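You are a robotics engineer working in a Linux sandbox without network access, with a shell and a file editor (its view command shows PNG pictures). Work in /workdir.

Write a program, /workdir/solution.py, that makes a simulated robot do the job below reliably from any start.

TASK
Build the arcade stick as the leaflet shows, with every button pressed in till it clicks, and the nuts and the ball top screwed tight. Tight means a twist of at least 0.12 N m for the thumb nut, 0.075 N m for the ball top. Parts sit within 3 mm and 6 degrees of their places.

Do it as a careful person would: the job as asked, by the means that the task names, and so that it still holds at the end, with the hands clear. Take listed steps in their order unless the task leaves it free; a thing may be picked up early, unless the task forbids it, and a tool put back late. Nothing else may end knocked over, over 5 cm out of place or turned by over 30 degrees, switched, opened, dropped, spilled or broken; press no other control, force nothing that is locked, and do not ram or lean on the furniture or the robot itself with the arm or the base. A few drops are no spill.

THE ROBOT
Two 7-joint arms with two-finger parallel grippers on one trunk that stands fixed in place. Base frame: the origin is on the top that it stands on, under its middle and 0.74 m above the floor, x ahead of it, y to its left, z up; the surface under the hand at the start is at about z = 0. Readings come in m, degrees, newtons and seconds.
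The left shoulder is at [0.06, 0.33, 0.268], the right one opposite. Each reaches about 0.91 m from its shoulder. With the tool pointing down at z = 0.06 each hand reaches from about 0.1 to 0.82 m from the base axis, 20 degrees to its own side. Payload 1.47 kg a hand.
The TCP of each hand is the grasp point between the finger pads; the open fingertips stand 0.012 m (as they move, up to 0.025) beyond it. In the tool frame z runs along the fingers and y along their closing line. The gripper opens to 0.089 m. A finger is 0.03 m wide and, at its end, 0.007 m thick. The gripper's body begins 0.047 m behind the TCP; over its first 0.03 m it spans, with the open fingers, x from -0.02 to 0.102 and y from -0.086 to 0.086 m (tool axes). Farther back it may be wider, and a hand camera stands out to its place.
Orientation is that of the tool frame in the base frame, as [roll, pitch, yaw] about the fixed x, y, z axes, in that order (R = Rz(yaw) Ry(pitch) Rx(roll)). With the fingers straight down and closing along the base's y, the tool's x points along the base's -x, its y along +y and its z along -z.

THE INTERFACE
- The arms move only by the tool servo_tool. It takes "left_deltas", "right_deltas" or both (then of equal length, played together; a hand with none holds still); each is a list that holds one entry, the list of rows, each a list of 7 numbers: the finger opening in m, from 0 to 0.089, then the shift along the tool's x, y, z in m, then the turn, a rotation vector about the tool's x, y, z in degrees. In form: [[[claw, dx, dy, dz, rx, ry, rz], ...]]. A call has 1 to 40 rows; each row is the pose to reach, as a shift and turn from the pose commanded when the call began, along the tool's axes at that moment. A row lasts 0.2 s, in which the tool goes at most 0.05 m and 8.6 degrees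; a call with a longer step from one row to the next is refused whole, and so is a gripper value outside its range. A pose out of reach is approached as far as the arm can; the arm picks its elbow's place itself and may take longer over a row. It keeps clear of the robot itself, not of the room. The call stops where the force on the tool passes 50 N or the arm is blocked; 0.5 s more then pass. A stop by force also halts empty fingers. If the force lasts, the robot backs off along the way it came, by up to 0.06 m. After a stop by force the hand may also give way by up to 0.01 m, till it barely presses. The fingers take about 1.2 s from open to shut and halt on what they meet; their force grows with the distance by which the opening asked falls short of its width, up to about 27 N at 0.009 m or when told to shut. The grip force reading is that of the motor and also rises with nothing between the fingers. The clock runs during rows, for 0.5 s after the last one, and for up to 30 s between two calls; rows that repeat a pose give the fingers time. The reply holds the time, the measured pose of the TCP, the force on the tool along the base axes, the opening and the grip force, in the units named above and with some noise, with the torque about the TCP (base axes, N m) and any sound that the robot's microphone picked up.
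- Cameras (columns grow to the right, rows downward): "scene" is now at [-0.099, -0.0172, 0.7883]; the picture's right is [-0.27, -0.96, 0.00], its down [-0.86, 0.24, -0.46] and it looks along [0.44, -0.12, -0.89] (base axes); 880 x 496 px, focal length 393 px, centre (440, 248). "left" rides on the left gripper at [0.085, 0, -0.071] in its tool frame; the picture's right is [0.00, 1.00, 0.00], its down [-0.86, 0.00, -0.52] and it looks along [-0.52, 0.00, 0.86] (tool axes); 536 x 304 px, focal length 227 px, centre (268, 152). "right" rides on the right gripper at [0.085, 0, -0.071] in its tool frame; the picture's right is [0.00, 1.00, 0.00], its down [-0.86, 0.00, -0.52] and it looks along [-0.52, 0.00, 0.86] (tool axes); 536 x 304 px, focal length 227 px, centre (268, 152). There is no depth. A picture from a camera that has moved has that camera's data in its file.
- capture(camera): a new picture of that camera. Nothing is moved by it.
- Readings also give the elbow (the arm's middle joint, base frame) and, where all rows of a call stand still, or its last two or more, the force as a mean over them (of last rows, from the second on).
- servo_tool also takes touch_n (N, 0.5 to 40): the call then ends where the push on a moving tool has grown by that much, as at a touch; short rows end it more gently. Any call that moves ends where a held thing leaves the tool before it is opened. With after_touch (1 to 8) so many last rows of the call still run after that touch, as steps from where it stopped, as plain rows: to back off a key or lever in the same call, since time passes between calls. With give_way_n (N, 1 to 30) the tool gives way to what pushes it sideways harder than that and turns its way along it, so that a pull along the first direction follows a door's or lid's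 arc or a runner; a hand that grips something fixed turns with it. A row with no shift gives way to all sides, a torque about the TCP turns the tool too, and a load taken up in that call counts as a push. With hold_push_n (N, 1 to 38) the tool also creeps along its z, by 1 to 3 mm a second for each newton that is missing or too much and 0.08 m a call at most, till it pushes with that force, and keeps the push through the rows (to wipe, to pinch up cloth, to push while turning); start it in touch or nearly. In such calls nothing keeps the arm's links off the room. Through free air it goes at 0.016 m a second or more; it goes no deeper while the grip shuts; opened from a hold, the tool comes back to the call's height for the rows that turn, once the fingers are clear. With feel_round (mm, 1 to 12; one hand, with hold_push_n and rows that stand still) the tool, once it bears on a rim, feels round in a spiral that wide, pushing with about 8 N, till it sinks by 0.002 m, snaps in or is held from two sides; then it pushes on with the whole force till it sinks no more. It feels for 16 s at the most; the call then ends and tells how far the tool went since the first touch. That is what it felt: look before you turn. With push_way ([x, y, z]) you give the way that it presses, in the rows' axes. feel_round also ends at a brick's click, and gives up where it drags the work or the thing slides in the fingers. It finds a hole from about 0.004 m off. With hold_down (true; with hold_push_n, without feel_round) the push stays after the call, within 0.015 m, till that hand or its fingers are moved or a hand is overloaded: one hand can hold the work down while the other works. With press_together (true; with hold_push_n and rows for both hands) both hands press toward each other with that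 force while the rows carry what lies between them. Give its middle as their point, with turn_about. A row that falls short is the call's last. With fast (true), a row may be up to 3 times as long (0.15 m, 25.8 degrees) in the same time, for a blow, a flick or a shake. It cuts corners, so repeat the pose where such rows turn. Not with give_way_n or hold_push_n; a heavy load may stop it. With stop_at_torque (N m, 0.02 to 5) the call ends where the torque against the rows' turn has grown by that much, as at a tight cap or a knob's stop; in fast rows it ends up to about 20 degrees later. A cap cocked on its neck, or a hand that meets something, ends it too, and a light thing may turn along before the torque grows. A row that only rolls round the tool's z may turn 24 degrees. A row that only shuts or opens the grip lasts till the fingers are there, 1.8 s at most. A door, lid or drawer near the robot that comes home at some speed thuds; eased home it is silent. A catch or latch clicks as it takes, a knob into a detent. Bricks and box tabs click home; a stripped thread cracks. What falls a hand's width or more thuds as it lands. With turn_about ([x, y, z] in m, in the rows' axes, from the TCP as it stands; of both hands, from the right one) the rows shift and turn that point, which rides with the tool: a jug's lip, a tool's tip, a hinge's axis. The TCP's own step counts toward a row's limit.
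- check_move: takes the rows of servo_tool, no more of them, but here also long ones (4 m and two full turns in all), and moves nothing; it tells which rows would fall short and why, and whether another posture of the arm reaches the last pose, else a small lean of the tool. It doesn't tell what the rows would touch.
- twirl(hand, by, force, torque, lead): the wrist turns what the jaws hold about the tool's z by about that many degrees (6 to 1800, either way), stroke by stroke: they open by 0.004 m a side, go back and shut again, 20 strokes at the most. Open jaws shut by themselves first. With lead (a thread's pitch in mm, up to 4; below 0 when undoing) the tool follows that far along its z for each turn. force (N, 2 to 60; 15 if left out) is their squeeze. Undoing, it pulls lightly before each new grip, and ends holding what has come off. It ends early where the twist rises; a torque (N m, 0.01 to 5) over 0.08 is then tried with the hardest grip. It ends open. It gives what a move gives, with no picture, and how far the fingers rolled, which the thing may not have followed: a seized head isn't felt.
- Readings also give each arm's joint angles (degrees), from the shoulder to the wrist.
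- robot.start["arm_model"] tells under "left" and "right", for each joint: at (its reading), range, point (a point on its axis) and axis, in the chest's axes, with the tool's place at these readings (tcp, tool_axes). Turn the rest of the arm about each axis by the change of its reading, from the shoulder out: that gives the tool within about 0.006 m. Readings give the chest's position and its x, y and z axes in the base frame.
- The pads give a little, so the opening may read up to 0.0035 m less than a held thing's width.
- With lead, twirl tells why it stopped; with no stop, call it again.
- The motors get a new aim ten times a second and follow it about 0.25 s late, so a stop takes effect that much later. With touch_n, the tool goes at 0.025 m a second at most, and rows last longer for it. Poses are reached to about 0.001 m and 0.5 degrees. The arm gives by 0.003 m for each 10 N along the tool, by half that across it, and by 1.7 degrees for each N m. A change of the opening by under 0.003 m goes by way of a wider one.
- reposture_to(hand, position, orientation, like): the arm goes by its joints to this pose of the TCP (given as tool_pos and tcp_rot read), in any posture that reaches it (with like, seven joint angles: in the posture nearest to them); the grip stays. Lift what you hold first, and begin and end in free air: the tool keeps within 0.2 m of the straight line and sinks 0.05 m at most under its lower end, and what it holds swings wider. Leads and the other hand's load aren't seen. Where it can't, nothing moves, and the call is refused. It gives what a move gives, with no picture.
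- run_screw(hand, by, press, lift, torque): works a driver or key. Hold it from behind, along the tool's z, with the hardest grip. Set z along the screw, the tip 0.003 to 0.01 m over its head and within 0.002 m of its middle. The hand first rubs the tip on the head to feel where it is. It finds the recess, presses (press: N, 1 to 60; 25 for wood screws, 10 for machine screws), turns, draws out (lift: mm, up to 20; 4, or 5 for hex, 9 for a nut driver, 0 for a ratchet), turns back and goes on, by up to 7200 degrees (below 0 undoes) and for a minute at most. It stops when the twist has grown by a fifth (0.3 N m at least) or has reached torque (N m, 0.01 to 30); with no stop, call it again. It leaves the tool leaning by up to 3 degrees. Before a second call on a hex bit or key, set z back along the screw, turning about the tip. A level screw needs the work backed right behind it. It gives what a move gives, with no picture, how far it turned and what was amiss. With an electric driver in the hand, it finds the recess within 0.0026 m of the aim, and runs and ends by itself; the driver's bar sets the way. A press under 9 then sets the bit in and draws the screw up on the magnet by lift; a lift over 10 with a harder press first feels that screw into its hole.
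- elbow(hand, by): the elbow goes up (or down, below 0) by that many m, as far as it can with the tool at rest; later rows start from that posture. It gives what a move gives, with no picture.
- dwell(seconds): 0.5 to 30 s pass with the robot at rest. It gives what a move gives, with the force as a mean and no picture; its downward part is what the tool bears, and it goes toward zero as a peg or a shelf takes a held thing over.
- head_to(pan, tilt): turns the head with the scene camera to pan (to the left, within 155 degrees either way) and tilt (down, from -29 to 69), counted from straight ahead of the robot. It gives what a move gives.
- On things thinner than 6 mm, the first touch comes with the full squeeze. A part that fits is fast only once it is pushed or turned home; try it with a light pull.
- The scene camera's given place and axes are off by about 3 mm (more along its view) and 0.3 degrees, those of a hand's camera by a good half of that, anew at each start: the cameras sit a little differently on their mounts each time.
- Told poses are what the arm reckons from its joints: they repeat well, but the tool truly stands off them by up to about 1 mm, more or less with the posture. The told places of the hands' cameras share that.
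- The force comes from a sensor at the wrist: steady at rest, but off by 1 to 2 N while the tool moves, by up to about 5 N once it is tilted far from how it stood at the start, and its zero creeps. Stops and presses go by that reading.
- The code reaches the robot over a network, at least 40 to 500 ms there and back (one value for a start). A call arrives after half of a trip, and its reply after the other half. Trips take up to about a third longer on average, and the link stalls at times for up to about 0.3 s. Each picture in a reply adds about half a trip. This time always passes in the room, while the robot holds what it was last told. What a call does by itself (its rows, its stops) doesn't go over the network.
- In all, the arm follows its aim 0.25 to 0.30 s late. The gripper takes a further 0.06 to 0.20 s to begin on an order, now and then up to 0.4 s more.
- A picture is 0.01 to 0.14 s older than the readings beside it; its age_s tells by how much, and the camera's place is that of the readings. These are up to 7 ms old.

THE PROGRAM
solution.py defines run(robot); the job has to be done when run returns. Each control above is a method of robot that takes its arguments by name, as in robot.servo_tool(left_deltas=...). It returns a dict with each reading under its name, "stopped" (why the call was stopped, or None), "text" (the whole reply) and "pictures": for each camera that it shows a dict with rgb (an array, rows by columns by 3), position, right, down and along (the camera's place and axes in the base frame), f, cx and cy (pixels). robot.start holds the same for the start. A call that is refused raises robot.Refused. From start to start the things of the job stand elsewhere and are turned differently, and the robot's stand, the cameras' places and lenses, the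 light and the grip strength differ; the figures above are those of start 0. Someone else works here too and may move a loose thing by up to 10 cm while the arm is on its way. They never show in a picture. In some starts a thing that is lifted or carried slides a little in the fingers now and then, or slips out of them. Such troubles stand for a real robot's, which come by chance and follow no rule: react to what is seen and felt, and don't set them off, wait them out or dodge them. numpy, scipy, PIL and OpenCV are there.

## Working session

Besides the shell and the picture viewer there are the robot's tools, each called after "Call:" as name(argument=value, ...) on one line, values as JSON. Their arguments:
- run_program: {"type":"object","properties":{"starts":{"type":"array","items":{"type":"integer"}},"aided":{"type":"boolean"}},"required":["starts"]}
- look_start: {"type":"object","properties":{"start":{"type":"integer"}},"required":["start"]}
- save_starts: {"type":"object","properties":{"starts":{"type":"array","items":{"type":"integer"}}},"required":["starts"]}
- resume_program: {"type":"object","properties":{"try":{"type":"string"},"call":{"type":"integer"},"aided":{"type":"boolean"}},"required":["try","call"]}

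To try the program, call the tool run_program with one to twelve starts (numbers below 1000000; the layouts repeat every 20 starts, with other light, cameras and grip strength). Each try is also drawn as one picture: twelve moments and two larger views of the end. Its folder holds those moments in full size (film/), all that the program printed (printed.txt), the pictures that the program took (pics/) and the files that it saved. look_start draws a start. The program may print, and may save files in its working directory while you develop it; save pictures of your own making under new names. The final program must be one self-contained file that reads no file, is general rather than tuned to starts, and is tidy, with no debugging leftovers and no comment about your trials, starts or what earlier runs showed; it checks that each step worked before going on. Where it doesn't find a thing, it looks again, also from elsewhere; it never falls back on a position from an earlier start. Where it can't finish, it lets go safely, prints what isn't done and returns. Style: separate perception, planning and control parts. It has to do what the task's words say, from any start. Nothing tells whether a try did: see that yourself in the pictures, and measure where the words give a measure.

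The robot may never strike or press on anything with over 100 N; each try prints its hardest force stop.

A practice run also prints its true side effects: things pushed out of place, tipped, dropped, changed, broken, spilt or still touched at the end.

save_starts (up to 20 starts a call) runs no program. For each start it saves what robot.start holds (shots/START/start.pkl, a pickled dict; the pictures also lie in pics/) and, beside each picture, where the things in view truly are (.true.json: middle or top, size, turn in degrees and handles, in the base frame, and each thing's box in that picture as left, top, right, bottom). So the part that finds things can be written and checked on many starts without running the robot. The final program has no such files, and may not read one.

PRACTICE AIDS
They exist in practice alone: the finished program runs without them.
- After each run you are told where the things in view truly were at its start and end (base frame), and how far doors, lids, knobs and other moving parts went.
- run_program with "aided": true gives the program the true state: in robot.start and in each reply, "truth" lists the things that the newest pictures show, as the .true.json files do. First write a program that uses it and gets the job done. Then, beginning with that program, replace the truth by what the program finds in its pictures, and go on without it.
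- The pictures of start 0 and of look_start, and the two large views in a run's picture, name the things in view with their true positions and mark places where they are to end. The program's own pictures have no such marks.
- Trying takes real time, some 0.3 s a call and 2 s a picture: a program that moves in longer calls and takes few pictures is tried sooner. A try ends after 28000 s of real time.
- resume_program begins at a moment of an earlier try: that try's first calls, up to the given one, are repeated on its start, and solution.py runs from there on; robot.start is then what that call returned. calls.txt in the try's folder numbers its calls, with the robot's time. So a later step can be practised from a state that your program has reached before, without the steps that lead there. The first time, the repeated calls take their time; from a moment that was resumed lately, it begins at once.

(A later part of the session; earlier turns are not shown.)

```bash
cd /workdir && wc -l src/* && ls runs | tail -20
```

```text
      0 src/__pycache__
    120 src/control.py
    177 src/finders.py
     97 src/geometry.py
    124 src/grasps.py
    188 src/job.py
     84 src/kin.py
    144 src/parts.py
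    180 src/planning.py
    142 src/robot_model.py
    194 src/scene.py
    339 src/skills.py
    270 src/vision.py
   2059 totalwc: src/__pycache__: Is a directory
```

```bash
cd /workdir && cat src/geometry.py src/robot_model.py src/parts.py
```

```text
import copy
import itertools
from dataclasses import dataclass, field

import cv2
import numpy as np
from scipy.spatial.transform import Rotation


# ============================================================================
# Geometry
# ============================================================================

MM = 0.001
UP = np.array([0.0, 0.0, 1.0])


def rot_z(deg):
    a = np.radians(np.asarray(deg, float))
    c, s, o, i = np.cos(a), np.sin(a), np.zeros_like(a), np.ones_like(a)
    return np.stack([c, -s, o, s, c, o, o, o, i], -1).reshape(a.shape + (3, 3))


def rot_y(deg):
    a = np.radians(np.asarray(deg, float))
    c, s, o, i = np.cos(a), np.sin(a), np.zeros_like(a), np.ones_like(a)
    return np.stack([c, o, s, o, i, o, -s, o, c], -1).reshape(a.shape + (3, 3))


def rot_vec(deg):
    return Rotation.from_rotvec(deg, degrees=True).as_matrix()


def turn_of(R):
    return Rotation.from_matrix(R).as_rotvec(degrees=True)


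def wrap(deg, period=360.0):
    return (np.asarray(deg) + period / 2) % period - period / 2


def norm(v):
    return np.linalg.norm(v, axis=-1)


def unit(v):
    return v / np.maximum(norm(v), 1e-12)[..., None]


def bearing(v):
    return float(np.degrees(np.arctan2(v[1], v[0])))


class Pose:
    """A rigid frame: place p and axes R. `a @ b` chains frames, `a(x)` maps points."""

    def __init__(self, p=(0.0, 0.0, 0.0), R=None):
        self.p = np.array(p, float)
        self.R = np.eye(3) if R is None else np.array(R, float)

    def __matmul__(self, other):
        return Pose(self(other.p), self.R @ other.R)

    def __call__(self, points):
        return np.asarray(points, float) @ self.R.T + self.p

    def inverse(self):
        return Pose(-self.p @ self.R, self.R.T)

    def shifted(self, by):
        return Pose(self.p + by, self.R)

    def raised(self, by):
        return self.shifted(by * UP)

    @property
    def yaw(self):
        return bearing(self.R[:, 0])

    @property
    def tilt(self):
        return float(np.degrees(np.arccos(np.clip(self.R[2, 2], -1, 1))))


def upright(p, yaw=0.0):
    return Pose(p, rot_z(yaw))


def tool_down(heading=0.0, pitch=0.0):
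    """Tool axes with the fingers down and the camera facing `heading`; `pitch` swings the fingertips that way."""
    return rot_z(heading) @ rot_y(-pitch) @ np.diag([-1.0, 1.0, -1.0])


LOG = []  # DEV
def log(*items):  # DEV
    with np.printoptions(precision=2, suppress=True, linewidth=200), open('log.txt', 'a') as out:  # DEV
        print(*items, file=out)  # DEV
from geometry import *
# ============================================================================
# The robot's build
# ============================================================================

FULL_OPEN = 0.089
FINGER_HALF_WIDTH = 0.015
CAMERA_IN_TOOL = Pose([0.085, 0.0, -0.071], [[0, -0.8567, -0.5158], [1, 0, 0], [0, -0.5158, 0.8567]])


def fingertip(width):
    """How far the fingertips stand beyond the TCP at this opening."""
    return np.sqrt(0.055 ** 2 - (width / 2 - 0.0095) ** 2) - 0.0305


def sphere_chain(a, b, radius):
    """Rows of x, y, z, radius (m) that fill a capsule given in mm."""
    a, b = np.array(a, float), np.array(b, float)
    steps = np.linspace(0, 1, int(np.ceil(norm(b - a) / radius)) + 1)[:, None]
    return np.c_[a + steps * (b - a), np.full(len(steps), radius)] * MM


def finger_spheres(width):
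    half, tip = width / 2 / MM, fingertip(width) / MM
    rows = []
    for side in (1, -1):
        rows += [(x, side * (half + 3.3), tip - z, 3.6) for x in (-12, -4, 4, 12) for z in (3.6, 12)]
        rows += [(x, side * (half + 6), tip - z, 7) for x in (-7, 7) for z in (17, 31)]
        rows += [(0, side * (half + y), tip - z, 14) for y, z in ((8, 46), (22, 59), (34, 68))]
    return np.array(rows) * MM


PALM_SPHERES = np.array([
    (0, -30, -68, 25), (0, 0, -68, 25), (0, 30, -68, 25), (0, -20, -100, 34), (0, 20, -100, 34), (0, 0, -135, 46),
    (0, 0, -170, 50), (-38, 0, -100, 29), (62, 0, -105, 14), (92, 0, -82, 22)]) * MM

LINK_CAPSULES = [
    (0, (0, 0, -240), (0, 0, -20), 48), (0, (0, -10, 0), (0, 68, 0), 52),
    (1, (0, 70, 40), (0, 70, 115), 48), (1, (0, 20, 125), (0, 0, 190), 48),
    (2, (0, 5, 235), (20, 10, 280), 47), (2, (52, 19, 293), (52, -20, 293), 52),
    (3, (0, -70, 0), (-5, -72, 8), 52), (3, (-35, -85, 40), (-80, -84, 85), 39), (3, (-80, -50, 98), (-80, 0, 100), 47),
    (3, (-79, 0, 140), (-78, 0, 180), 44),
    (4, (0, 0, -150), (0, -30, -112), 40), (4, (0, -56, -78), (0, -56, -40), 31), (4, (0, 0, 0), (0, -50, 0), 41),
    (5, (0, 19, 0), (-78, 2, -4), 41), (5, (-40, 0, 28), (-76, 0, 52), 40)]

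HEAD_POLE = np.vstack([sphere_chain((0, 0, 10), (0, 0, 30), 62), sphere_chain((0, 0, 105), (58, 0, 105), 30),
                       sphere_chain((0, 0, 130), (-160, 0, 740), 28), sphere_chain((-125, 0, 830), (-125, 0, 831), 100)])


class Kinematics:
    """One arm: its frames for given joint angles, and its postures for a given tool pose."""

    UPPER = np.array([0.0525, 0.0, 0.293])
    FORE = np.array([-0.0775, 0.0, 0.3425])
    HAND = np.array([-0.076, 0.0, 0.247])

    def __init__(self, model, chest):
        self.shoulder = np.array(model['point'][0]) + chest
        odd = np.sign(model['axis'][0][2])
        self.sign = np.array([odd, 1, odd, 1, odd, 1, odd])
        self.low, self.high = np.array(model['range'], float).T
        chains = [(link, sphere_chain(a, b, r) * (1, odd, 1, 1)) for link, a, b, r in LINK_CAPSULES]
        self.links = [np.vstack([c for link, c in chains if link == k]) for k in range(6)]
        self.link_of = np.concatenate([np.full(len(s), k) for k, s in enumerate(self.links)])

    def frames(self, q):
        """Axes and origins of the seven links; the last is the tool."""
        a = np.asarray(q, float) * self.sign
        axes = [rot_z(a[..., 0])]
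        for j in range(1, 7):
            axes.append(axes[-1] @ (rot_y(a[..., j]) if j % 2 else rot_z(a[..., j] + (180 if j == 6 else 0))))
        shoulder = np.broadcast_to(self.shoulder, a.shape[:-1] + (3,))
        elbow = shoulder + axes[2] @ self.UPPER
        wrist = elbow + axes[3] @ self.FORE
        return axes, [shoulder, shoulder, shoulder, elbow, wrist, wrist, wrist + axes[5] @ self.HAND]

    def tool(self, q):
        axes, origins = self.frames(q)
        return Pose(origins[6], axes[6])

    def spheres(self, q, hand):
        """Centres and radii of the spheres round the links, followed by those of `hand` (tool frame)."""
        axes, origins = self.frames(q)
        groups = self.links + [hand]
        centres = [s[:, :3] @ np.swapaxes(R, -1, -2) + o[..., None, :] for s, R, o in zip(groups, axes, origins)]
        return np.concatenate(centres, -2), np.concatenate([s[:, 3] for s in groups])

    def jacobian(self, q):
        axes, origins = self.frames(q)
        spin = np.stack([axes[j][..., 1 if j % 2 else 2] * self.sign[j] for j in range(7)], -2)
        lever = origins[6][..., None, :] - np.stack(origins, -2)
        return np.swapaxes(np.concatenate([np.cross(spin, lever), spin], -1), -1, -2)

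    def follow(self, q, shift, turn=(0, 0, 0), steps=4):
        """Joint angles along a straight tool move, taking the least joint motion as the servo does."""
        twist = np.r_[shift, np.radians(turn)] / steps

        def advance(at):
            J = self.jacobian(at)
            Jt = np.swapaxes(J, -1, -2)
            return np.degrees(Jt @ np.linalg.inv(J @ Jt + 1e-7 * np.eye(6)) @ twist)

        path = [np.array(q, float)]
        for _ in range(steps):
            path.append(path[-1] + advance(path[-1] + advance(path[-1]) / 2))
        return np.stack(path)

    def limit_gap(self, q):
        return np.minimum(q - self.low, self.high - q)

    def postures(self, pose, step=4.0):
        """Joint angles, sampled along the arm's free motion, that put the tool at `pose`."""
        psi = np.radians(np.arange(0, 360, step))[:, None]
        z = pose.R[:, 2]
        x6 = np.cos(psi) * pose.R[:, 0] + np.sin(psi) * pose.R[:, 1]
        span = pose.p - self.HAND[2] * z - self.HAND[0] * x6 - self.shoulder
        upper, fore = norm(self.UPPER), norm(self.FORE)
        with np.errstate(invalid='ignore'):
            bend = np.arccos((norm(span) ** 2 - upper ** 2 - fore ** 2) / (2 * upper * fore))
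            q4 = np.degrees(bend + np.arctan2(*self.UPPER[::2]) - np.arctan2(*self.FORE[::2]))
            local = self.UPPER @ rot_y(q4) + self.FORE
            along, across = span @ z, np.sum(span * x6, 1)
            spread = np.arccos(local[:, 2] / np.hypot(along, across))
        found = []
        for side in (1, -1):
            t = (np.arctan2(across, along) + side * spread)[:, None]
            z4 = np.cos(t) * z + np.sin(t) * x6
            x4 = unit(span - local[:, 2:] * z4) * np.sign(local[:, :1])
            y4, y6 = np.cross(z4, x4), np.cross(z, x6)
            R3 = np.stack([x4, y4, z4], -1) @ rot_y(-q4)
            q5 = np.arctan2(-np.sum(y6 * x4, 1), np.sum(y6 * y4, 1))
            for lean in (1, -1):
                q1 = np.arctan2(lean * R3[:, 1, 2], lean * R3[:, 0, 2])
                q2 = lean * np.arccos(np.clip(R3[:, 2, 2], -1, 1))
                q3 = np.arctan2(lean * R3[:, 2, 1], -lean * R3[:, 2, 0])
                found.append(np.degrees(np.stack([q1, q2, q3, np.radians(q4), q5, -t[:, 0], -psi[:, 0] - np.pi], 1)))
        q = np.concatenate(found)
        q = q[np.isfinite(q).all(1)] * self.sign
        q[:, [0, 2, 4, 5, 6]] = wrap(q[:, [0, 2, 4, 5, 6]])
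        return q[(self.limit_gap(q) > 0).all(1)]


from robot_model import *
# ============================================================================
# The kit. A part's frame has its origin in the middle of its underside;
# for the case, the panel and the board, x runs to the leaflet's right and y to its back.
# ============================================================================

def drum(radius, low, high=None, at=(0, 0)):
    """Corners of an upright cylinder, or of a flat disc, given in mm."""
    a = np.linspace(0, 2 * np.pi, 48, endpoint=False)
    rim = np.c_[np.cos(a), np.sin(a)] * radius + at
    return np.vstack([np.c_[rim, np.full(len(a), z)] for z in {low, low if high is None else high}]) * MM


def block(xs, ys, zs):
    """Corners of a box, or of a flat rectangle, given in mm."""
    return np.array(list(itertools.product(xs, ys, zs)), float) * MM


def dome(radius, centre_z):
    heights = radius * np.sin(np.radians(np.arange(-84, 90, 7)))
    return np.vstack([drum(np.sqrt(radius ** 2 - h ** 2), centre_z + h) for h in heights if centre_z + h >= 0])


def slab(half_x, half_y, corner, low, high=None):
    """Corners of a box, or of a flat rectangle, with rounded upright edges, given in mm."""
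    return np.vstack([drum(corner, low, high, (sx * (half_x - corner), sy * (half_y - corner)))[::4]
                      for sx in (1, -1) for sy in (1, -1)])


ANY = np.zeros(3)
DARKER = np.full(3, 1 / 3)
BLUER = np.array([0.7, 0.0, -0.7])


@dataclass
class Shape:
    """Convex `pieces` from the bottom up, and `sunk` ones that show only through the last of them.

    `contrast` tells for the first pieces how they differ in colour from what surrounds them.
    """
    pieces: list
    contrast: tuple = ()
    sunk: tuple = ()

    def placed(self, pose):
        return Shape([pose(piece) for piece in self.pieces], self.contrast, tuple(pose(piece) for piece in self.sunk))


def button_shape(flange, contrast=()):
    body = np.vstack([drum(flange - 3.8, 0), drum(flange - 2.1, 2.7, 21)])
    return Shape([drum(flange - 0.2, 21.3, 22.9), body, drum(flange - 0.8, 24.1), drum(flange - 3.9, 27.3)], contrast)


@dataclass(eq=False)
class Kind:
    """A kind of part: how many there are, its look and its size. A `symmetry` of 0 means that it is round."""
    name: str
    count: int
    shape: Shape
    colours: tuple
    height: float
    radius: float = 0.0
    half: tuple = (0.0, 0.0)
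    symmetry: float = 0.0

    @property
    def reach(self):
        return self.radius + float(norm(np.array(self.half)))


STUDS = np.array([(-98, 63), (98, 63), (98, -63), (-98, -63)])
LEVER_AT = np.array([-58, -6])
BOARD_AT = np.array([40, 30])
TEAL_HOLES = np.array([(2, 2), (40, 10), (78, 6)])
ORANGE_HOLES = np.array([(2, -36), (40, -28), (78, -32)])
WHITE_HOLES = np.array([(-8, 50), (25, 50), (58, 50)])

PANEL_PRINT = [slab(110, 75, 6, 3), block((-86, 86), (-68, -64), (3,)), drum(33, 3, at=LEVER_AT), drum(29.5, 3, at=LEVER_AT)]
PANEL_CONTRAST = (-DARKER, -BLUER, BLUER, -BLUER)
PANEL_HOLES = [drum(radius, 3, at=at) for radius, holes in
               ((11.2, [LEVER_AT]), (15.45, TEAL_HOLES), (15.45, ORANGE_HOLES), (12.4, WHITE_HOLES)) for at in holes]

CASE_WALLS = np.vstack([slab(106.5, 71.5, 6, 0), slab(109, 74, 6, 4, 44), slab(109.5, 74.5, 6, 48)])

CASE = Kind('case', 1, Shape([CASE_WALLS, slab(101.7, 66.7, 12, 48)], (BLUER, -BLUER, -BLUER), (slab(102.8, 67.8, 12, 8.2),)),
            ('navy',), 0.048, half=(0.11, 0.075), symmetry=360)
PANEL = Kind('panel', 1, Shape(PANEL_PRINT + PANEL_HOLES, PANEL_CONTRAST), ('pale teal',), 0.003, half=(0.11, 0.075), symmetry=360)
LEVER = Kind('lever unit', 1, Shape([block((-24.9, 24.9), (-24.9, 24.9), (0, 16.5)), block((-25.6, 25.6), (-25.6, 25.6), (32, 33.7)),
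                                     drum(4.25, 34, 73), drum(2.7, 73, 82.5)], (DARKER,)),
             ('dark', 'white', 'red'), 0.034, half=(0.026, 0.026), symmetry=90)
BOARD = Kind('encoder board', 1, Shape([block((-33, 33), (-19.9, 19.9), (0, 1.3)), block((-5.8, 5.8), (-5.8, 5.8), (2.9,)),
                                        drum(2.3, 1.3, at=(-26.1, 0)), drum(2.3, 1.3, at=(26.1, 0)),
                                        block((-12, 12), (10.7, 20), (10.5,)), block((-26, 26), (-20.1, -12.8), (1.6, 11.2))]),
             ('blue',), 0.011, half=(0.033, 0.02), symmetry=360)
NUT = Kind('thumb nut', 4, Shape([drum(9.9, 4.8, 16), drum(2.3, 16)], (ANY, DARKER)), ('brass',), 0.016, 0.01)
TEAL = Kind('teal button', 3, button_shape(16.3), ('teal',), 0.029, 0.0165)
ORANGE = Kind('orange button', 3, button_shape(16.3), ('orange',), 0.029, 0.0165)
WHITE = Kind('white button', 3, button_shape(13.6, (-DARKER,)), ('white',), 0.029, 0.0135)
SLEEVE = Kind('shaft sleeve', 1, Shape([drum(6.4, 0, 37.5)], (DARKER,)), ('dark',), 0.038, 0.007)
WASHER = Kind('dust washer', 1, Shape([drum(19, 0, 1.9), drum(7, 1.9)]), ('dim',), 0.003, 0.019)
BALL = Kind('ball top', 1, Shape([dome(17.25, 14.85)]), ('orange',), 0.032, 0.0175)
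BUTTONS = (TEAL, ORANGE, WHITE)
LOOSE_KINDS = [LEVER, BOARD, NUT, TEAL, ORANGE, WHITE, SLEEVE, WASHER, BALL]
STAND_HEIGHT = {PANEL: 0.012, WASHER: 0.010}


@dataclass
class Solid:
    """An upright prism on the table: a rectangle (`half`) grown by `radius`, up to height `top`."""
    centre: np.ndarray
    top: float
    radius: float = 0.0
    half: tuple = (0.0, 0.0)
    yaw: float = 0.0

    def plan_distance(self, points):
        local = np.abs((points[..., :2] - self.centre[:2]) @ rot_z(self.yaw)[:2, :2]) - self.half
        return norm(np.maximum(local, 0)) + np.minimum(local.max(-1), 0) - self.radius

    def distance(self, points):
        side, above = self.plan_distance(points), points[..., 2] - self.top
        return np.hypot(np.maximum(side, 0), np.maximum(above, 0)) + np.minimum(np.maximum(side, above), 0)


@dataclass
class Room:
    """The fixed surroundings: the wall on the right, and the leaflets (y from, y to, x of the foot) that lean at the back."""
    wall_y: float
    leaflets: list

    LEAFLET_NORMAL = np.array([-0.81, 0.0, 0.587])
    LEAFLET_HEIGHT = 0.27
    LEAFLET_DEPTH = 0.19

    def distance(self, points):
        x, y, z = np.moveaxis(points, -1, 0)
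        gap = np.minimum(y - self.wall_y, min(foot for *_, foot in self.leaflets) + self.LEAFLET_DEPTH - x)
        for low, high, foot in self.leaflets:
            front = np.maximum((points - (foot, 0, 0)) @ self.LEAFLET_NORMAL, z - self.LEAFLET_HEIGHT)
            beside = np.maximum(low - y, y - high)
            gap = np.minimum(gap, np.hypot(np.maximum(front, 0), np.maximum(beside, 0)) + np.minimum(np.maximum(front, beside), 0))
        return gap
```

```bash
cd /workdir && cat src/vision.py src/finders.py
```

```text
from parts import *
# ============================================================================
# Perception: pictures and shape matching
# ============================================================================

def finger_pieces(width):
    """Convex pieces (tool frame) that cover the fingers and their links."""
    half, tip = width / 2 / MM, fingertip(width) / MM
    pieces = [block((-16.5, 16.5), (half, half + 7.5), (tip + 0.5, tip - 12)),
              block((-16.5, 16.5), (half, half + 13), (tip - 10, tip - 40)),
              block((-15, 15), (half, half + 19), (tip - 33, tip - 46)),
              np.vstack([block((-12, 12), (half, half + 22), (tip - 43,)), block((-14, 14), (8, 52 + 0.6 * half), (-62,))])]
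    return pieces + [piece * (1, -1, 1) for piece in pieces]


class Picture:
    """A picture with its camera's geometry, a mask of what the robot hides, and colour and edge maps."""

    HUES = {'orange': (10, 29, 0.55), 'brass': (35, 56, 0.42), 'teal': (170, 198, 0.42), 'blue': (210, 234, 0.36),
            'pale teal': (165, 205, 0.1), 'navy': (205, 245, 0.22), 'red': (-15, 9, 0.4)}
    EDGE_NOISE = 0.022

    def __init__(self, shot, correction, robot_spheres, fingers=()):
        self.told = Pose(shot['position'], np.column_stack([shot['right'], shot['down'], shot['along']]))
        self.lens = (float(shot['f']), shot['cx'] - 0.5, shot['cy'] - 0.5)
        self.correct(correction)
        rgb = np.asarray(shot['rgb'], np.float32)
        self.size = np.array(rgb.shape[1::-1])
        self.clear = self._clear_of(robot_spheres, fingers)

        grey = self.clear & (np.ptp(rgb, axis=2) < 0.25 * rgb.max(2)) & (rgb.max(2) > 35) & (rgb.max(2) < 240)
        neutral = np.median(rgb[grey], 0) if grey.sum() > 500 else np.full(3, 110, np.float32)
        self.rgb = cv2.GaussianBlur(rgb * (110 / neutral), (0, 0), 0.7)
        gx, gy = (cv2.Sobel(np.log(self.rgb + 14), cv2.CV_32F, *order) / 8 for order in ((1, 0), (0, 1)))
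        self.gradient = np.stack([gx, gy], 2) * self.clear[..., None, None]
        xx, xy, yy = (gx * gx).mean(2), (gx * gy).mean(2), (gy * gy).mean(2)
        self.edges = np.dstack([xx - yy, 2 * xy]) / (xx + yy + self.EDGE_NOISE ** 2)[..., None]
        self.edges[~self.clear] = 0
        self.colours = self._colour_masks()

    def correct(self, correction):
        """Sets the camera's geometry: the told one, shifted (mm), turned (degrees) and zoomed (percent)."""
        self.correction = np.array(correction, float)
        camera = self.told @ Pose(self.correction[:3] * MM, rot_vec(self.correction[3:6]))
        f, cx, cy = self.lens
        self.eye, self.f = camera.p, f * (1 + self.correction[6] / 100)
        self.matrix = np.array([[self.f, 0, cx], [0, self.f, cy], [0, 0, 1]]) @ camera.R.T

    def without(self, pieces):
        """The same picture with the convex `pieces` masked out as well."""
        hidden = np.zeros(self.clear.shape, np.uint8)
        for piece in pieces:
            if ((piece - self.eye) @ self.matrix[2]).min() > 0.01:
                cv2.fillConvexPoly(hidden, cv2.convexHull(self.project(piece).round().astype(np.int32)), 1)
        masked = copy.copy(self)
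        masked.clear = self.clear & (cv2.dilate(hidden, np.ones((5, 5), np.uint8)) == 0)
        return masked

    def _clear_of(self, spheres, fingers):
        rays = unit(self.rays(np.dstack(np.meshgrid(*(np.arange(2, n, 4) for n in self.size)))))
        centres = spheres[:, :3] - self.eye
        ahead = rays.astype(np.float32) @ centres.T.astype(np.float32)
        hit = (ahead > np.sqrt(np.maximum(norm(centres) ** 2 - spheres[:, 3] ** 2, 0))).any(-1)
        hidden = cv2.resize(hit.astype(np.uint8), tuple(self.size), interpolation=cv2.INTER_NEAREST)
        for piece in fingers:
            cv2.fillConvexPoly(hidden, cv2.convexHull(self.project(piece).round().astype(np.int32)), 1)
        hidden[[0, -1]] = hidden[:, [0, -1]] = 1
        return cv2.dilate(hidden, np.ones((3, 3), np.uint8)) == 0

    def _colour_masks(self):
        hue, saturation, value = cv2.split(cv2.cvtColor(self.rgb, cv2.COLOR_RGB2HSV))
        masks = {name: ((hue - low) % 360 < high - low) & (saturation > least) & (value > 22)
                 for name, (low, high, least) in self.HUES.items()}
        plain = np.where(self.clear & (saturation < 0.25), value, 110)[::4, ::4]
        around = cv2.medianBlur(np.clip(plain, 0, 255).astype(np.uint8), 25).astype(np.float32)
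        relative = value / np.maximum(cv2.resize(around, tuple(self.size)), 40)
        masks['white'] = (relative > 1.27) & (saturation < 0.2)
        masks['dark'] = (relative < 0.6) & (saturation < 0.3)
        masks['dim'] = (relative < 0.84) & (saturation < 0.3)
        return {name: mask & self.clear for name, mask in masks.items()}

    def project(self, points):
        h = (points - self.eye) @ self.matrix.T
        return h[..., :2] / np.maximum(h[..., 2:], 0.01)

    def rays(self, pixels):
        pixels = np.asarray(pixels, float)
        return np.concatenate([pixels, np.ones_like(pixels[..., :1])], -1) @ np.linalg.inv(self.matrix).T

    def on_level(self, pixels, z):
        """Where the rays through `pixels` meet the level z."""
        rays = self.rays(pixels)
        return self.eye + rays * (z - self.eye[2]) / np.minimum(rays[..., 2:], -1e-3)

    def pixel_size(self, point):
        return float(max((point - self.eye) @ self.matrix[2], 0.01) / self.f)

    def at(self, image, pixels):
        """Values of `image` at the nearest pixels; beyond the border, those of the border."""
        u, v = np.moveaxis(np.clip(pixels + 0.5, 0, self.size - 1).astype(int), -1, 0)
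        return image[v, u]

    def sees(self, points):
        return self.at(self.clear, self.project(points))


@dataclass
class Outline:
    """Points on a shape's visible edges (part frame), with their normals in the picture and their pieces' contrast."""
    points: np.ndarray
    normals: np.ndarray
    contrast: np.ndarray

    def agreement(self, picture, pixels):
        """How well the picture's edges at `pixels` run along the outline, from -1 to 1."""
        nx, ny = self.normals.T
        aligned = np.sum(picture.at(picture.edges, pixels) * np.c_[nx * nx - ny * ny, 2 * nx * ny], -1)
        if not self.contrast.any():
            return aligned
        gx, gy = np.einsum('...nak,nk->a...n', picture.at(picture.gradient, pixels), self.contrast)
        outward, along = gx * nx + gy * ny, gx * ny - gy * nx
        signed = (outward * np.abs(outward) - along ** 2) / (gx * gx + gy * gy + picture.EDGE_NOISE ** 2)
        return np.where(self.contrast.any(1), signed, aligned)


class Hull:
    """A convex piece's silhouette in a picture."""

    def __init__(self, picture, piece, pose):
        pixels = picture.project(pose(piece))
        order = cv2.convexHull(pixels.astype(np.float32), returnPoints=False)[:, 0]
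        self.corners, self.pixels = piece[order], pixels[order]
        run = np.roll(self.pixels, -1, 0) - self.pixels
        self.outward = unit(run[:, ::-1] * (1, -1))
        self.lengths = np.r_[0, np.cumsum(norm(run))]

    def samples(self, spacing):
        along = np.arange(min(spacing, self.lengths[-1]) / 2, self.lengths[-1], spacing)
        side = np.searchsorted(self.lengths, along, 'right') - 1
        share = ((along - self.lengths[side]) / np.diff(self.lengths)[side])[:, None]
        return self.corners[side] * (1 - share) + np.roll(self.corners, -1, 0)[side] * share, self.outward[side]

    def distance(self, pixels):
        return (pixels @ self.outward.T - np.sum(self.pixels * self.outward, 1)).max(1)


def outline(picture, shape, pose, count=130):
    """The edges of `shape` at `pose`; each piece hides those behind it."""
    pieces = shape.pieces[::1 if pose.inverse()(picture.eye)[2] > 0 else -1]
    hulls = [Hull(picture, piece, pose) for piece in (*pieces, *shape.sunk)]
    spacing = max(sum(hull.lengths[-1] for hull in hulls) / count, 1.2)
    points, normals, contrast = [], [], []
    for k, hull in enumerate(hulls):
        samples, outward = hull.samples(spacing)
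        pixels = picture.project(pose(samples))
        free = np.ones(len(samples), bool)
        for cover in hulls[k + 1:len(pieces)]:
            free &= cover.distance(pixels) > 0.7
        if shape.sunk and k >= len(pieces) - 1:
            free &= hulls[-1 if k < len(pieces) else len(pieces) - 1].distance(pixels) < 0
        points.append(samples[free])
        normals.append(outward[free])
        contrast.append(np.tile(shape.contrast[k] if k < len(shape.contrast) else ANY, (free.sum(), 1)))
    return Outline(np.vstack(points), np.vstack(normals), np.vstack(contrast))


def support(picture, edges, pose, shifts):
    """For each shift of the pose, the outline's summed agreement with the picture and the count of its visible points."""
    pixels = picture.project(pose(edges.points) + shifts[:, None])
    return edges.agreement(picture, pixels).sum(1), picture.at(picture.clear, pixels).sum(1)


def search(pictures, shape, pose, span, step, turns=(0,), count=90):
    """The pose within `span` of `pose`, and turned by one of `turns`, that the pictures support best."""
    ticks = np.arange(-int(span / step), int(span / step) + 1) * step
    shifts = np.array([(x, y, 0) for x in ticks for y in ticks if np.hypot(x, y) <= span + step / 2])
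    best = (-np.inf, pose)
    for turn in turns:
        turned = Pose(pose.p, rot_z(turn) @ pose.R)
        outlines = [outline(picture, shape, turned, count) for picture in pictures]
        agreement, seen = np.sum([support(p, edges, turned, shifts) for p, edges in zip(pictures, outlines)], 0)
        score = agreement / np.maximum(seen, 0.6 * max(len(edges.points) for edges in outlines))
        if score.max() > best[0]:
            best = (score.max(), turned.shifted(shifts[score.argmax()]))
    return best[1]


def nearest_edges(picture, edges, pixels, reach):
    """For each outline pixel, the signed distance to the strongest edge across it, and whether there is one."""
    steps = np.arange(-reach - 0.75, reach + 0.76, 0.25)
    grid = (pixels[:, None] + steps[:, None] * edges.normals[:, None]).astype(np.float32)
    profile = cv2.remap(picture.rgb, grid[..., 0], grid[..., 1], cv2.INTER_CUBIC, borderMode=cv2.BORDER_REPLICATE)
    rise = (profile[:, 4:] - profile[:, :-4]) / (profile.mean(1, keepdims=True) + 30)
    slope = np.where(edges.contrast.any(1)[:, None], np.einsum('nsk,nk->ns', rise, edges.contrast), norm(rise))
    peak = np.clip(slope.argmax(1), 1, slope.shape[1] - 2)
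    before, top, after = (slope[np.arange(len(peak)), peak + k] for k in (-1, 0, 1))
    offset = steps[2:-2][peak] + 0.25 * np.clip((before - after) / (2 * (before - 2 * top + after) - 1e-9), -1, 1)
    aligned = edges.agreement(picture, pixels + offset[:, None] * edges.normals) > 0.3
    return offset, aligned & (top >= np.maximum(before, after))


@dataclass
class Fit:
    """A fitted pose; `quality` is the share of the visible outline that lies on edges, `seen` the share that is visible."""
    pose: Pose
    quality: float
    seen: float


SLIDE = (0, 1)
SLIDE_AND_TURN = (0, 1, 5)
CAMERA = (6, 7, 8, 9, 10, 11, 12)
CAMERA_STIFFNESS = (0.7, 0.7, 0.3, 70, 70, 70, 8)


def refine(pictures, shape, pose, freedoms, reaches=(2.5, 1.5, 1.5), count=200, trust=0.05):
    """Moves `pose` along its `freedoms` till the outline lies on the pictures' edges.

    The freedoms count x, y, z, the turns about them, and then the entries of the pictures' common correction.
    `trust` holds the pose at its first value where the edges say little.
    """
    stiffness = np.r_[np.full(6, trust), CAMERA_STIFFNESS][list(freedoms)]
    departure = np.r_[np.zeros(6), pictures[0].correction][list(freedoms)]

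    def moved(values):
        change = np.zeros(13)
        change[list(freedoms)] = values
        if max(freedoms) in CAMERA:
            for picture in pictures:
                picture.correct(correction + change[6:])
        return Pose(pose.p + change[:3] * MM, rot_vec(change[3:6]) @ pose.R)

    def across(trial):
        return np.concatenate([np.sum(p.project(trial(e.points)) * e.normals, 1) for p, e in zip(pictures, outlines)])

    for reach in (*reaches, None):
        correction = pictures[0].correction
        outlines = [outline(picture, shape, pose, count) for picture in pictures]
        measured = [(*nearest_edges(p, e, p.project(pose(e.points)), reach or 1.5), p.sees(pose(e.points)))
                    for p, e in zip(pictures, outlines) if len(e.points)]
        if not measured:
            return Fit(pose, 0.0, 0.0)
        offset, found, visible = map(np.concatenate, zip(*measured))
        found &= visible
        if reach is None or found.sum() < 8:
            break
        now = across(pose)
        slopes = np.column_stack([(across(moved(0.1 * axis)) - now) / 0.1 for axis in np.eye(len(freedoms))])[found]
        values = np.zeros(len(freedoms))
        for scale in (reach, reach / 2, reach / 4, reach / 4):
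            weighted = slopes.T / (1 + ((slopes @ values - offset[found]) / scale) ** 2)
            values = np.linalg.solve(weighted @ slopes + np.diag(stiffness), weighted @ offset[found] - stiffness * departure)
        pose, departure = moved(values), departure + values
    closeness = np.where(found, np.exp(-0.5 * (offset / 0.8) ** 2), 0)
    return Fit(pose, float(closeness.sum() / max(visible.sum(), 8)), float(visible.mean()))


def colour_share(picture, shape, pose, colours):
    """The share of the shape's visible silhouette that shows one of these colours."""
    pixels = picture.project(pose(np.vstack(shape.pieces)))
    low = np.clip(pixels.min(0).astype(int), 0, picture.size - 1)
    high = np.clip(pixels.max(0).astype(int) + 2, low + 1, picture.size)
    inside = np.zeros((high - low)[::-1], np.uint8)
    cv2.fillConvexPoly(inside, cv2.convexHull((np.clip(pixels - low, -5000, 5000)).round().astype(np.int32)), 1)
    window = np.s_[low[1]:high[1], low[0]:high[0]]
    inside = (inside > 0) & picture.clear[window]
    coloured = np.any([picture.colours[name][window] for name in colours], 0)
    return float((coloured & inside).sum() / max(inside.sum(), 1))


from vision import *
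# ============================================================================
# Perception: finding the room and the parts
# ============================================================================

CELL = 0.0025
TABLE_X = np.arange(-0.07, 0.74, CELL)
TABLE_Y = np.arange(-1.05, 0.50, CELL)


def table_grid(z):
    return np.dstack([*np.meshgrid(TABLE_X, TABLE_Y, indexing='ij'), np.full((len(TABLE_X), len(TABLE_Y)), z)])


def from_above(pictures, z, value):
    """The mean of `value(picture, pixels, points)` over the pictures that see each cell of the level z, and their count."""
    points = table_grid(z)
    total, count = np.zeros((2, *points.shape[:2]), np.float32)
    for picture in pictures:
        pixels = picture.project(points)
        seen = picture.at(picture.clear, pixels)
        total[seen] += value(picture, pixels[seen], points[seen])
        count += seen
    return total / np.maximum(count, 1), count


def colour_from_above(pictures, z, colours):
    return from_above(pictures, z, lambda picture, pixels, _: np.any([picture.at(picture.colours[c], pixels) for c in colours], 0))[0]


def lines_from_above(pictures, direction):
    """How much each cell of the table looks like an edge that runs along `direction`."""
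    def agreement(picture, pixels, points):
        tx, ty = unit(picture.project(points + MM * np.array(direction)) - pixels).T
        return np.sum(picture.at(picture.edges, pixels) * np.c_[ty * ty - tx * tx, -2 * tx * ty], 1)
    return from_above(pictures, 0.0, agreement)


def find_wall(pictures, left_of_it):
    """The y of the line where the table meets the wall on the right, or None."""
    agreement, count = lines_from_above(pictures, (1, 0, 0))
    length = (count > 0).sum(0) * CELL
    score = agreement.sum(0) * CELL / np.maximum(length, 0.3) * (TABLE_Y < left_of_it)
    if score.max() < 0.4:
        return None
    nearest = TABLE_Y[score > max(0.4, 0.75 * score.max())].max()
    around = (TABLE_Y > nearest - 0.015) & (TABLE_Y < nearest + CELL) & (score > 0.3)
    return float(np.average(TABLE_Y[around], weights=score[around]))


def find_leaflets(pictures, beyond):
    """The long edges across the back of the table at x > `beyond`, as (y from, y to, x)."""
    agreement, _ = lines_from_above(pictures, (0, 1, 0))
    edge = cv2.blur(cv2.dilate(agreement, np.ones((3, 1))), (9, 1)) > 0.45
    edge = cv2.morphologyEx((edge & (TABLE_X > beyond)[:, None]).astype(np.uint8), cv2.MORPH_CLOSE, np.ones((1, 5)))
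    edge = cv2.morphologyEx(edge, cv2.MORPH_OPEN, np.ones((1, int(0.17 / CELL) | 1)))
    leaflets = []
    for left, top, width, *_ in sorted(cv2.connectedComponentsWithStats(edge)[2][1:].tolist(), key=lambda box: box[1]):
        low, high, foot = TABLE_Y[left] - 0.008, TABLE_Y[left + width - 1] + 0.008, TABLE_X[top] + CELL
        if not any(a < (low + high) / 2 < b for a, b, _ in leaflets):
            leaflets.append((low, high, foot))
    return leaflets


def stencil(size, inside):
    """A filter that averages over the cells within `size` of its middle where `inside(points)` holds."""
    ticks = np.arange(-int(size / CELL), int(size / CELL) + 1) * CELL
    weights = inside(np.dstack(np.meshgrid(ticks, ticks, indexing='ij'))).astype(np.float32)
    return weights / weights.sum()


def peaks(score, least, apart, most):
    """Table positions of the strongest local maxima."""
    score, found, cells = score.copy(), [], int(apart / CELL)
    while len(found) < most and score.max() > least:
        i, j = np.unravel_index(score.argmax(), score.shape)
        found.append(np.array([TABLE_X[i], TABLE_Y[j], 0.0]))
        cv2.circle(score, (int(j), int(i)), cells, 0, -1)
    return found


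def find_case(pictures):
    """The open case, by its navy rim."""
    navy = colour_from_above(pictures, CASE.height, CASE.colours)
    guesses = []
    for yaw in range(-150, -29, 10):
        def band(low, high):
            edge = Solid(np.zeros(2), 0, 0, CASE.half, yaw)
            return stencil(0.17, lambda xy: (edge.plan_distance(xy) > low) & (edge.plan_distance(xy) < high))
        score = cv2.filter2D(navy, -1, band(-0.01, 0) - 0.5 * band(-1, -0.035) - 0.7 * band(0.015, 0.03))
        guesses += [(score.max(), upright(p, yaw)) for p in peaks(score, 0.25, 0.1, 1)]
    if not guesses:
        return None
    pose = search(pictures, CASE.shape, max(guesses, key=lambda guess: guess[0])[1], 0.012, 0.0015, np.arange(-7, 7.1, 1))
    fit = refine(pictures, CASE.shape, pose, SLIDE_AND_TURN)
    return fit if fit.quality > 0.35 else None


def find_panel(pictures, z=STAND_HEIGHT[PANEL]):
    """The panel, at the height z or on the table, by its printed ring and its holes."""
    teal = colour_from_above(pictures, z + PANEL.height, PANEL.colours)
    ring = sum(weight * stencil(0.046, lambda xy: np.abs(norm(xy) - radius) < 0.003)
               for radius, weight in ((0.021, -0.6), (0.031, 1), (0.041, -0.6)))
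    to_ring = Pose(np.r_[LEVER_AT * MM, 0])
    about_ring = PANEL.shape.placed(to_ring.inverse())
    fits = []
    for centre in peaks(cv2.filter2D(teal, -1, ring), 0.12, 0.05, 3):
        near = sorted(pictures, key=lambda picture: norm(picture.eye - centre) - picture.sees(centre))[:2]
        pose = search(near, about_ring, upright(centre + z * UP), 0.004, 0.002, np.arange(0, 360, 3.0))
        pose = search(near, about_ring, pose, 0.003, 0.001, np.arange(-3, 3.1, 1))
        fits.append(refine(pictures, PANEL.shape, pose @ to_ring.inverse(), SLIDE_AND_TURN))
        if fits[-1].quality > 0.5:
            break
    if z < CASE.height:
        fits += [refine(pictures, PANEL.shape, fit.pose.raised(-z), SLIDE_AND_TURN, (8, 5, 2.5, 1.5)) for fit in fits]
    return max((fit for fit in fits if fit.quality > 0.35 and fit.seen > 0.1), key=lambda fit: fit.quality, default=None)


LEAST_COLOUR = {LEVER: 0.05, BOARD: 0.17, NUT: 0.3, WHITE: 0.3, WASHER: 0.4}
SEARCH_SPAN = {LEVER: 0.044, SLEEVE: 0.017}
USUAL_QUALITY = {LEVER: 0.8, BOARD: 0.8, NUT: 0.85, SLEEVE: 0.8, WASHER: 0.8, BALL: 0.9}


def merit(kind, fit):
    """A fit's quality in relation to what a true part of this kind reaches."""
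    return fit.quality / USUAL_QUALITY.get(kind, 0.68)


def match_part(picture, kind, pose, span):
    """The best fit of an upright part of this kind near `pose`, at any turn."""
    step = 1.3 * picture.pixel_size(pose.p)
    if kind.symmetry:
        pose = search([picture], kind.shape, pose, span, max(1.7 * step, 0.002), np.arange(0, kind.symmetry, 7.5), count=60)
        pose = search([picture], kind.shape, pose, 0.004, step, (-5, -2.5, 0, 2.5, 5))
        return refine([picture], kind.shape, pose, SLIDE_AND_TURN)
    return refine([picture], kind.shape, search([picture], kind.shape, pose, span, step), SLIDE)


def find_parts(picture, kinds, likely):
    """The upright parts (kind, fit) that the picture shows, the surest first; `likely(points)` weighs the places."""
    found = []
    for kind in kinds:
        foot = STAND_HEIGHT.get(kind, 0.0)
        level = foot + 0.7 * kind.height
        size = kind.radius or kind.half[1]
        disc = stencil(3 * size, lambda xy: norm(xy) < size)
        surround = stencil(3 * size, lambda xy: (norm(xy) > 2 * size) & (norm(xy) < 3 * size))
        colour = colour_from_above([picture], level, kind.colours)
        colour[colour > 0] *= likely(table_grid(level)[colour > 0])
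        least = LEAST_COLOUR.get(kind, 0.45)
        score = cv2.filter2D(colour, -1, disc - (0.3 if kind is LEVER else 0.7) * surround)
        for centre in peaks(score, 0.6 * least, 1.6 * size, kind.count + 5):
            fit = match_part(picture, kind, upright(centre + foot * UP), SEARCH_SPAN.get(kind, 0.6 * size + 0.003))
            if merit(kind, fit) > 0.68 and fit.seen > 0.6 and colour_share(picture, kind.shape, fit.pose, kind.colours) > least:
                found.append((kind, fit))
    distinct = []
    for kind, fit in sorted(found, key=lambda entry: -merit(*entry)):
        if not any(overlap(kind, fit.pose, other, known.pose) for other, known in distinct):
            distinct.append((kind, fit))
    return distinct


def sight_held(picture, kind, expected):
    """Fits a part that is held at about `expected` and may have slid down. Returns the fit and how far the part leans."""
    flat = SLIDE_AND_TURN if kind.symmetry else SLIDE
    starts = [search([picture], kind.shape, expected.raised(-slid * MM), 0.004, 0.0006) for slid in (0, 4, 8)]
    fit = refine([picture], kind.shape, starts[0], flat, count=300)
    slid = max((refine([picture], kind.shape, start, flat + (2,), count=300) for start in starts), key=lambda fit: fit.quality)
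    log('      held0', (fit.pose.p - expected.p) / MM, round(fit.quality, 2), 'slid', (slid.pose.p - expected.p) / MM, round(slid.quality, 2))  # DEV
    if norm(fit.pose.p - expected.p) > 0.002 or fit.quality < 0.8 * slid.quality:
        fit = slid
    return fit, 0.0 if kind is BALL else refine([picture], kind.shape, fit.pose, flat + (2, 3, 4), count=300).pose.tilt


def overlap(kind, pose, other, other_pose):
    """Whether two parts could not both stand where they are said to."""
    return norm(pose.p[:2] - other_pose.p[:2]) < sum(k.radius or k.half[1] for k in (kind, other)) - 0.006
```

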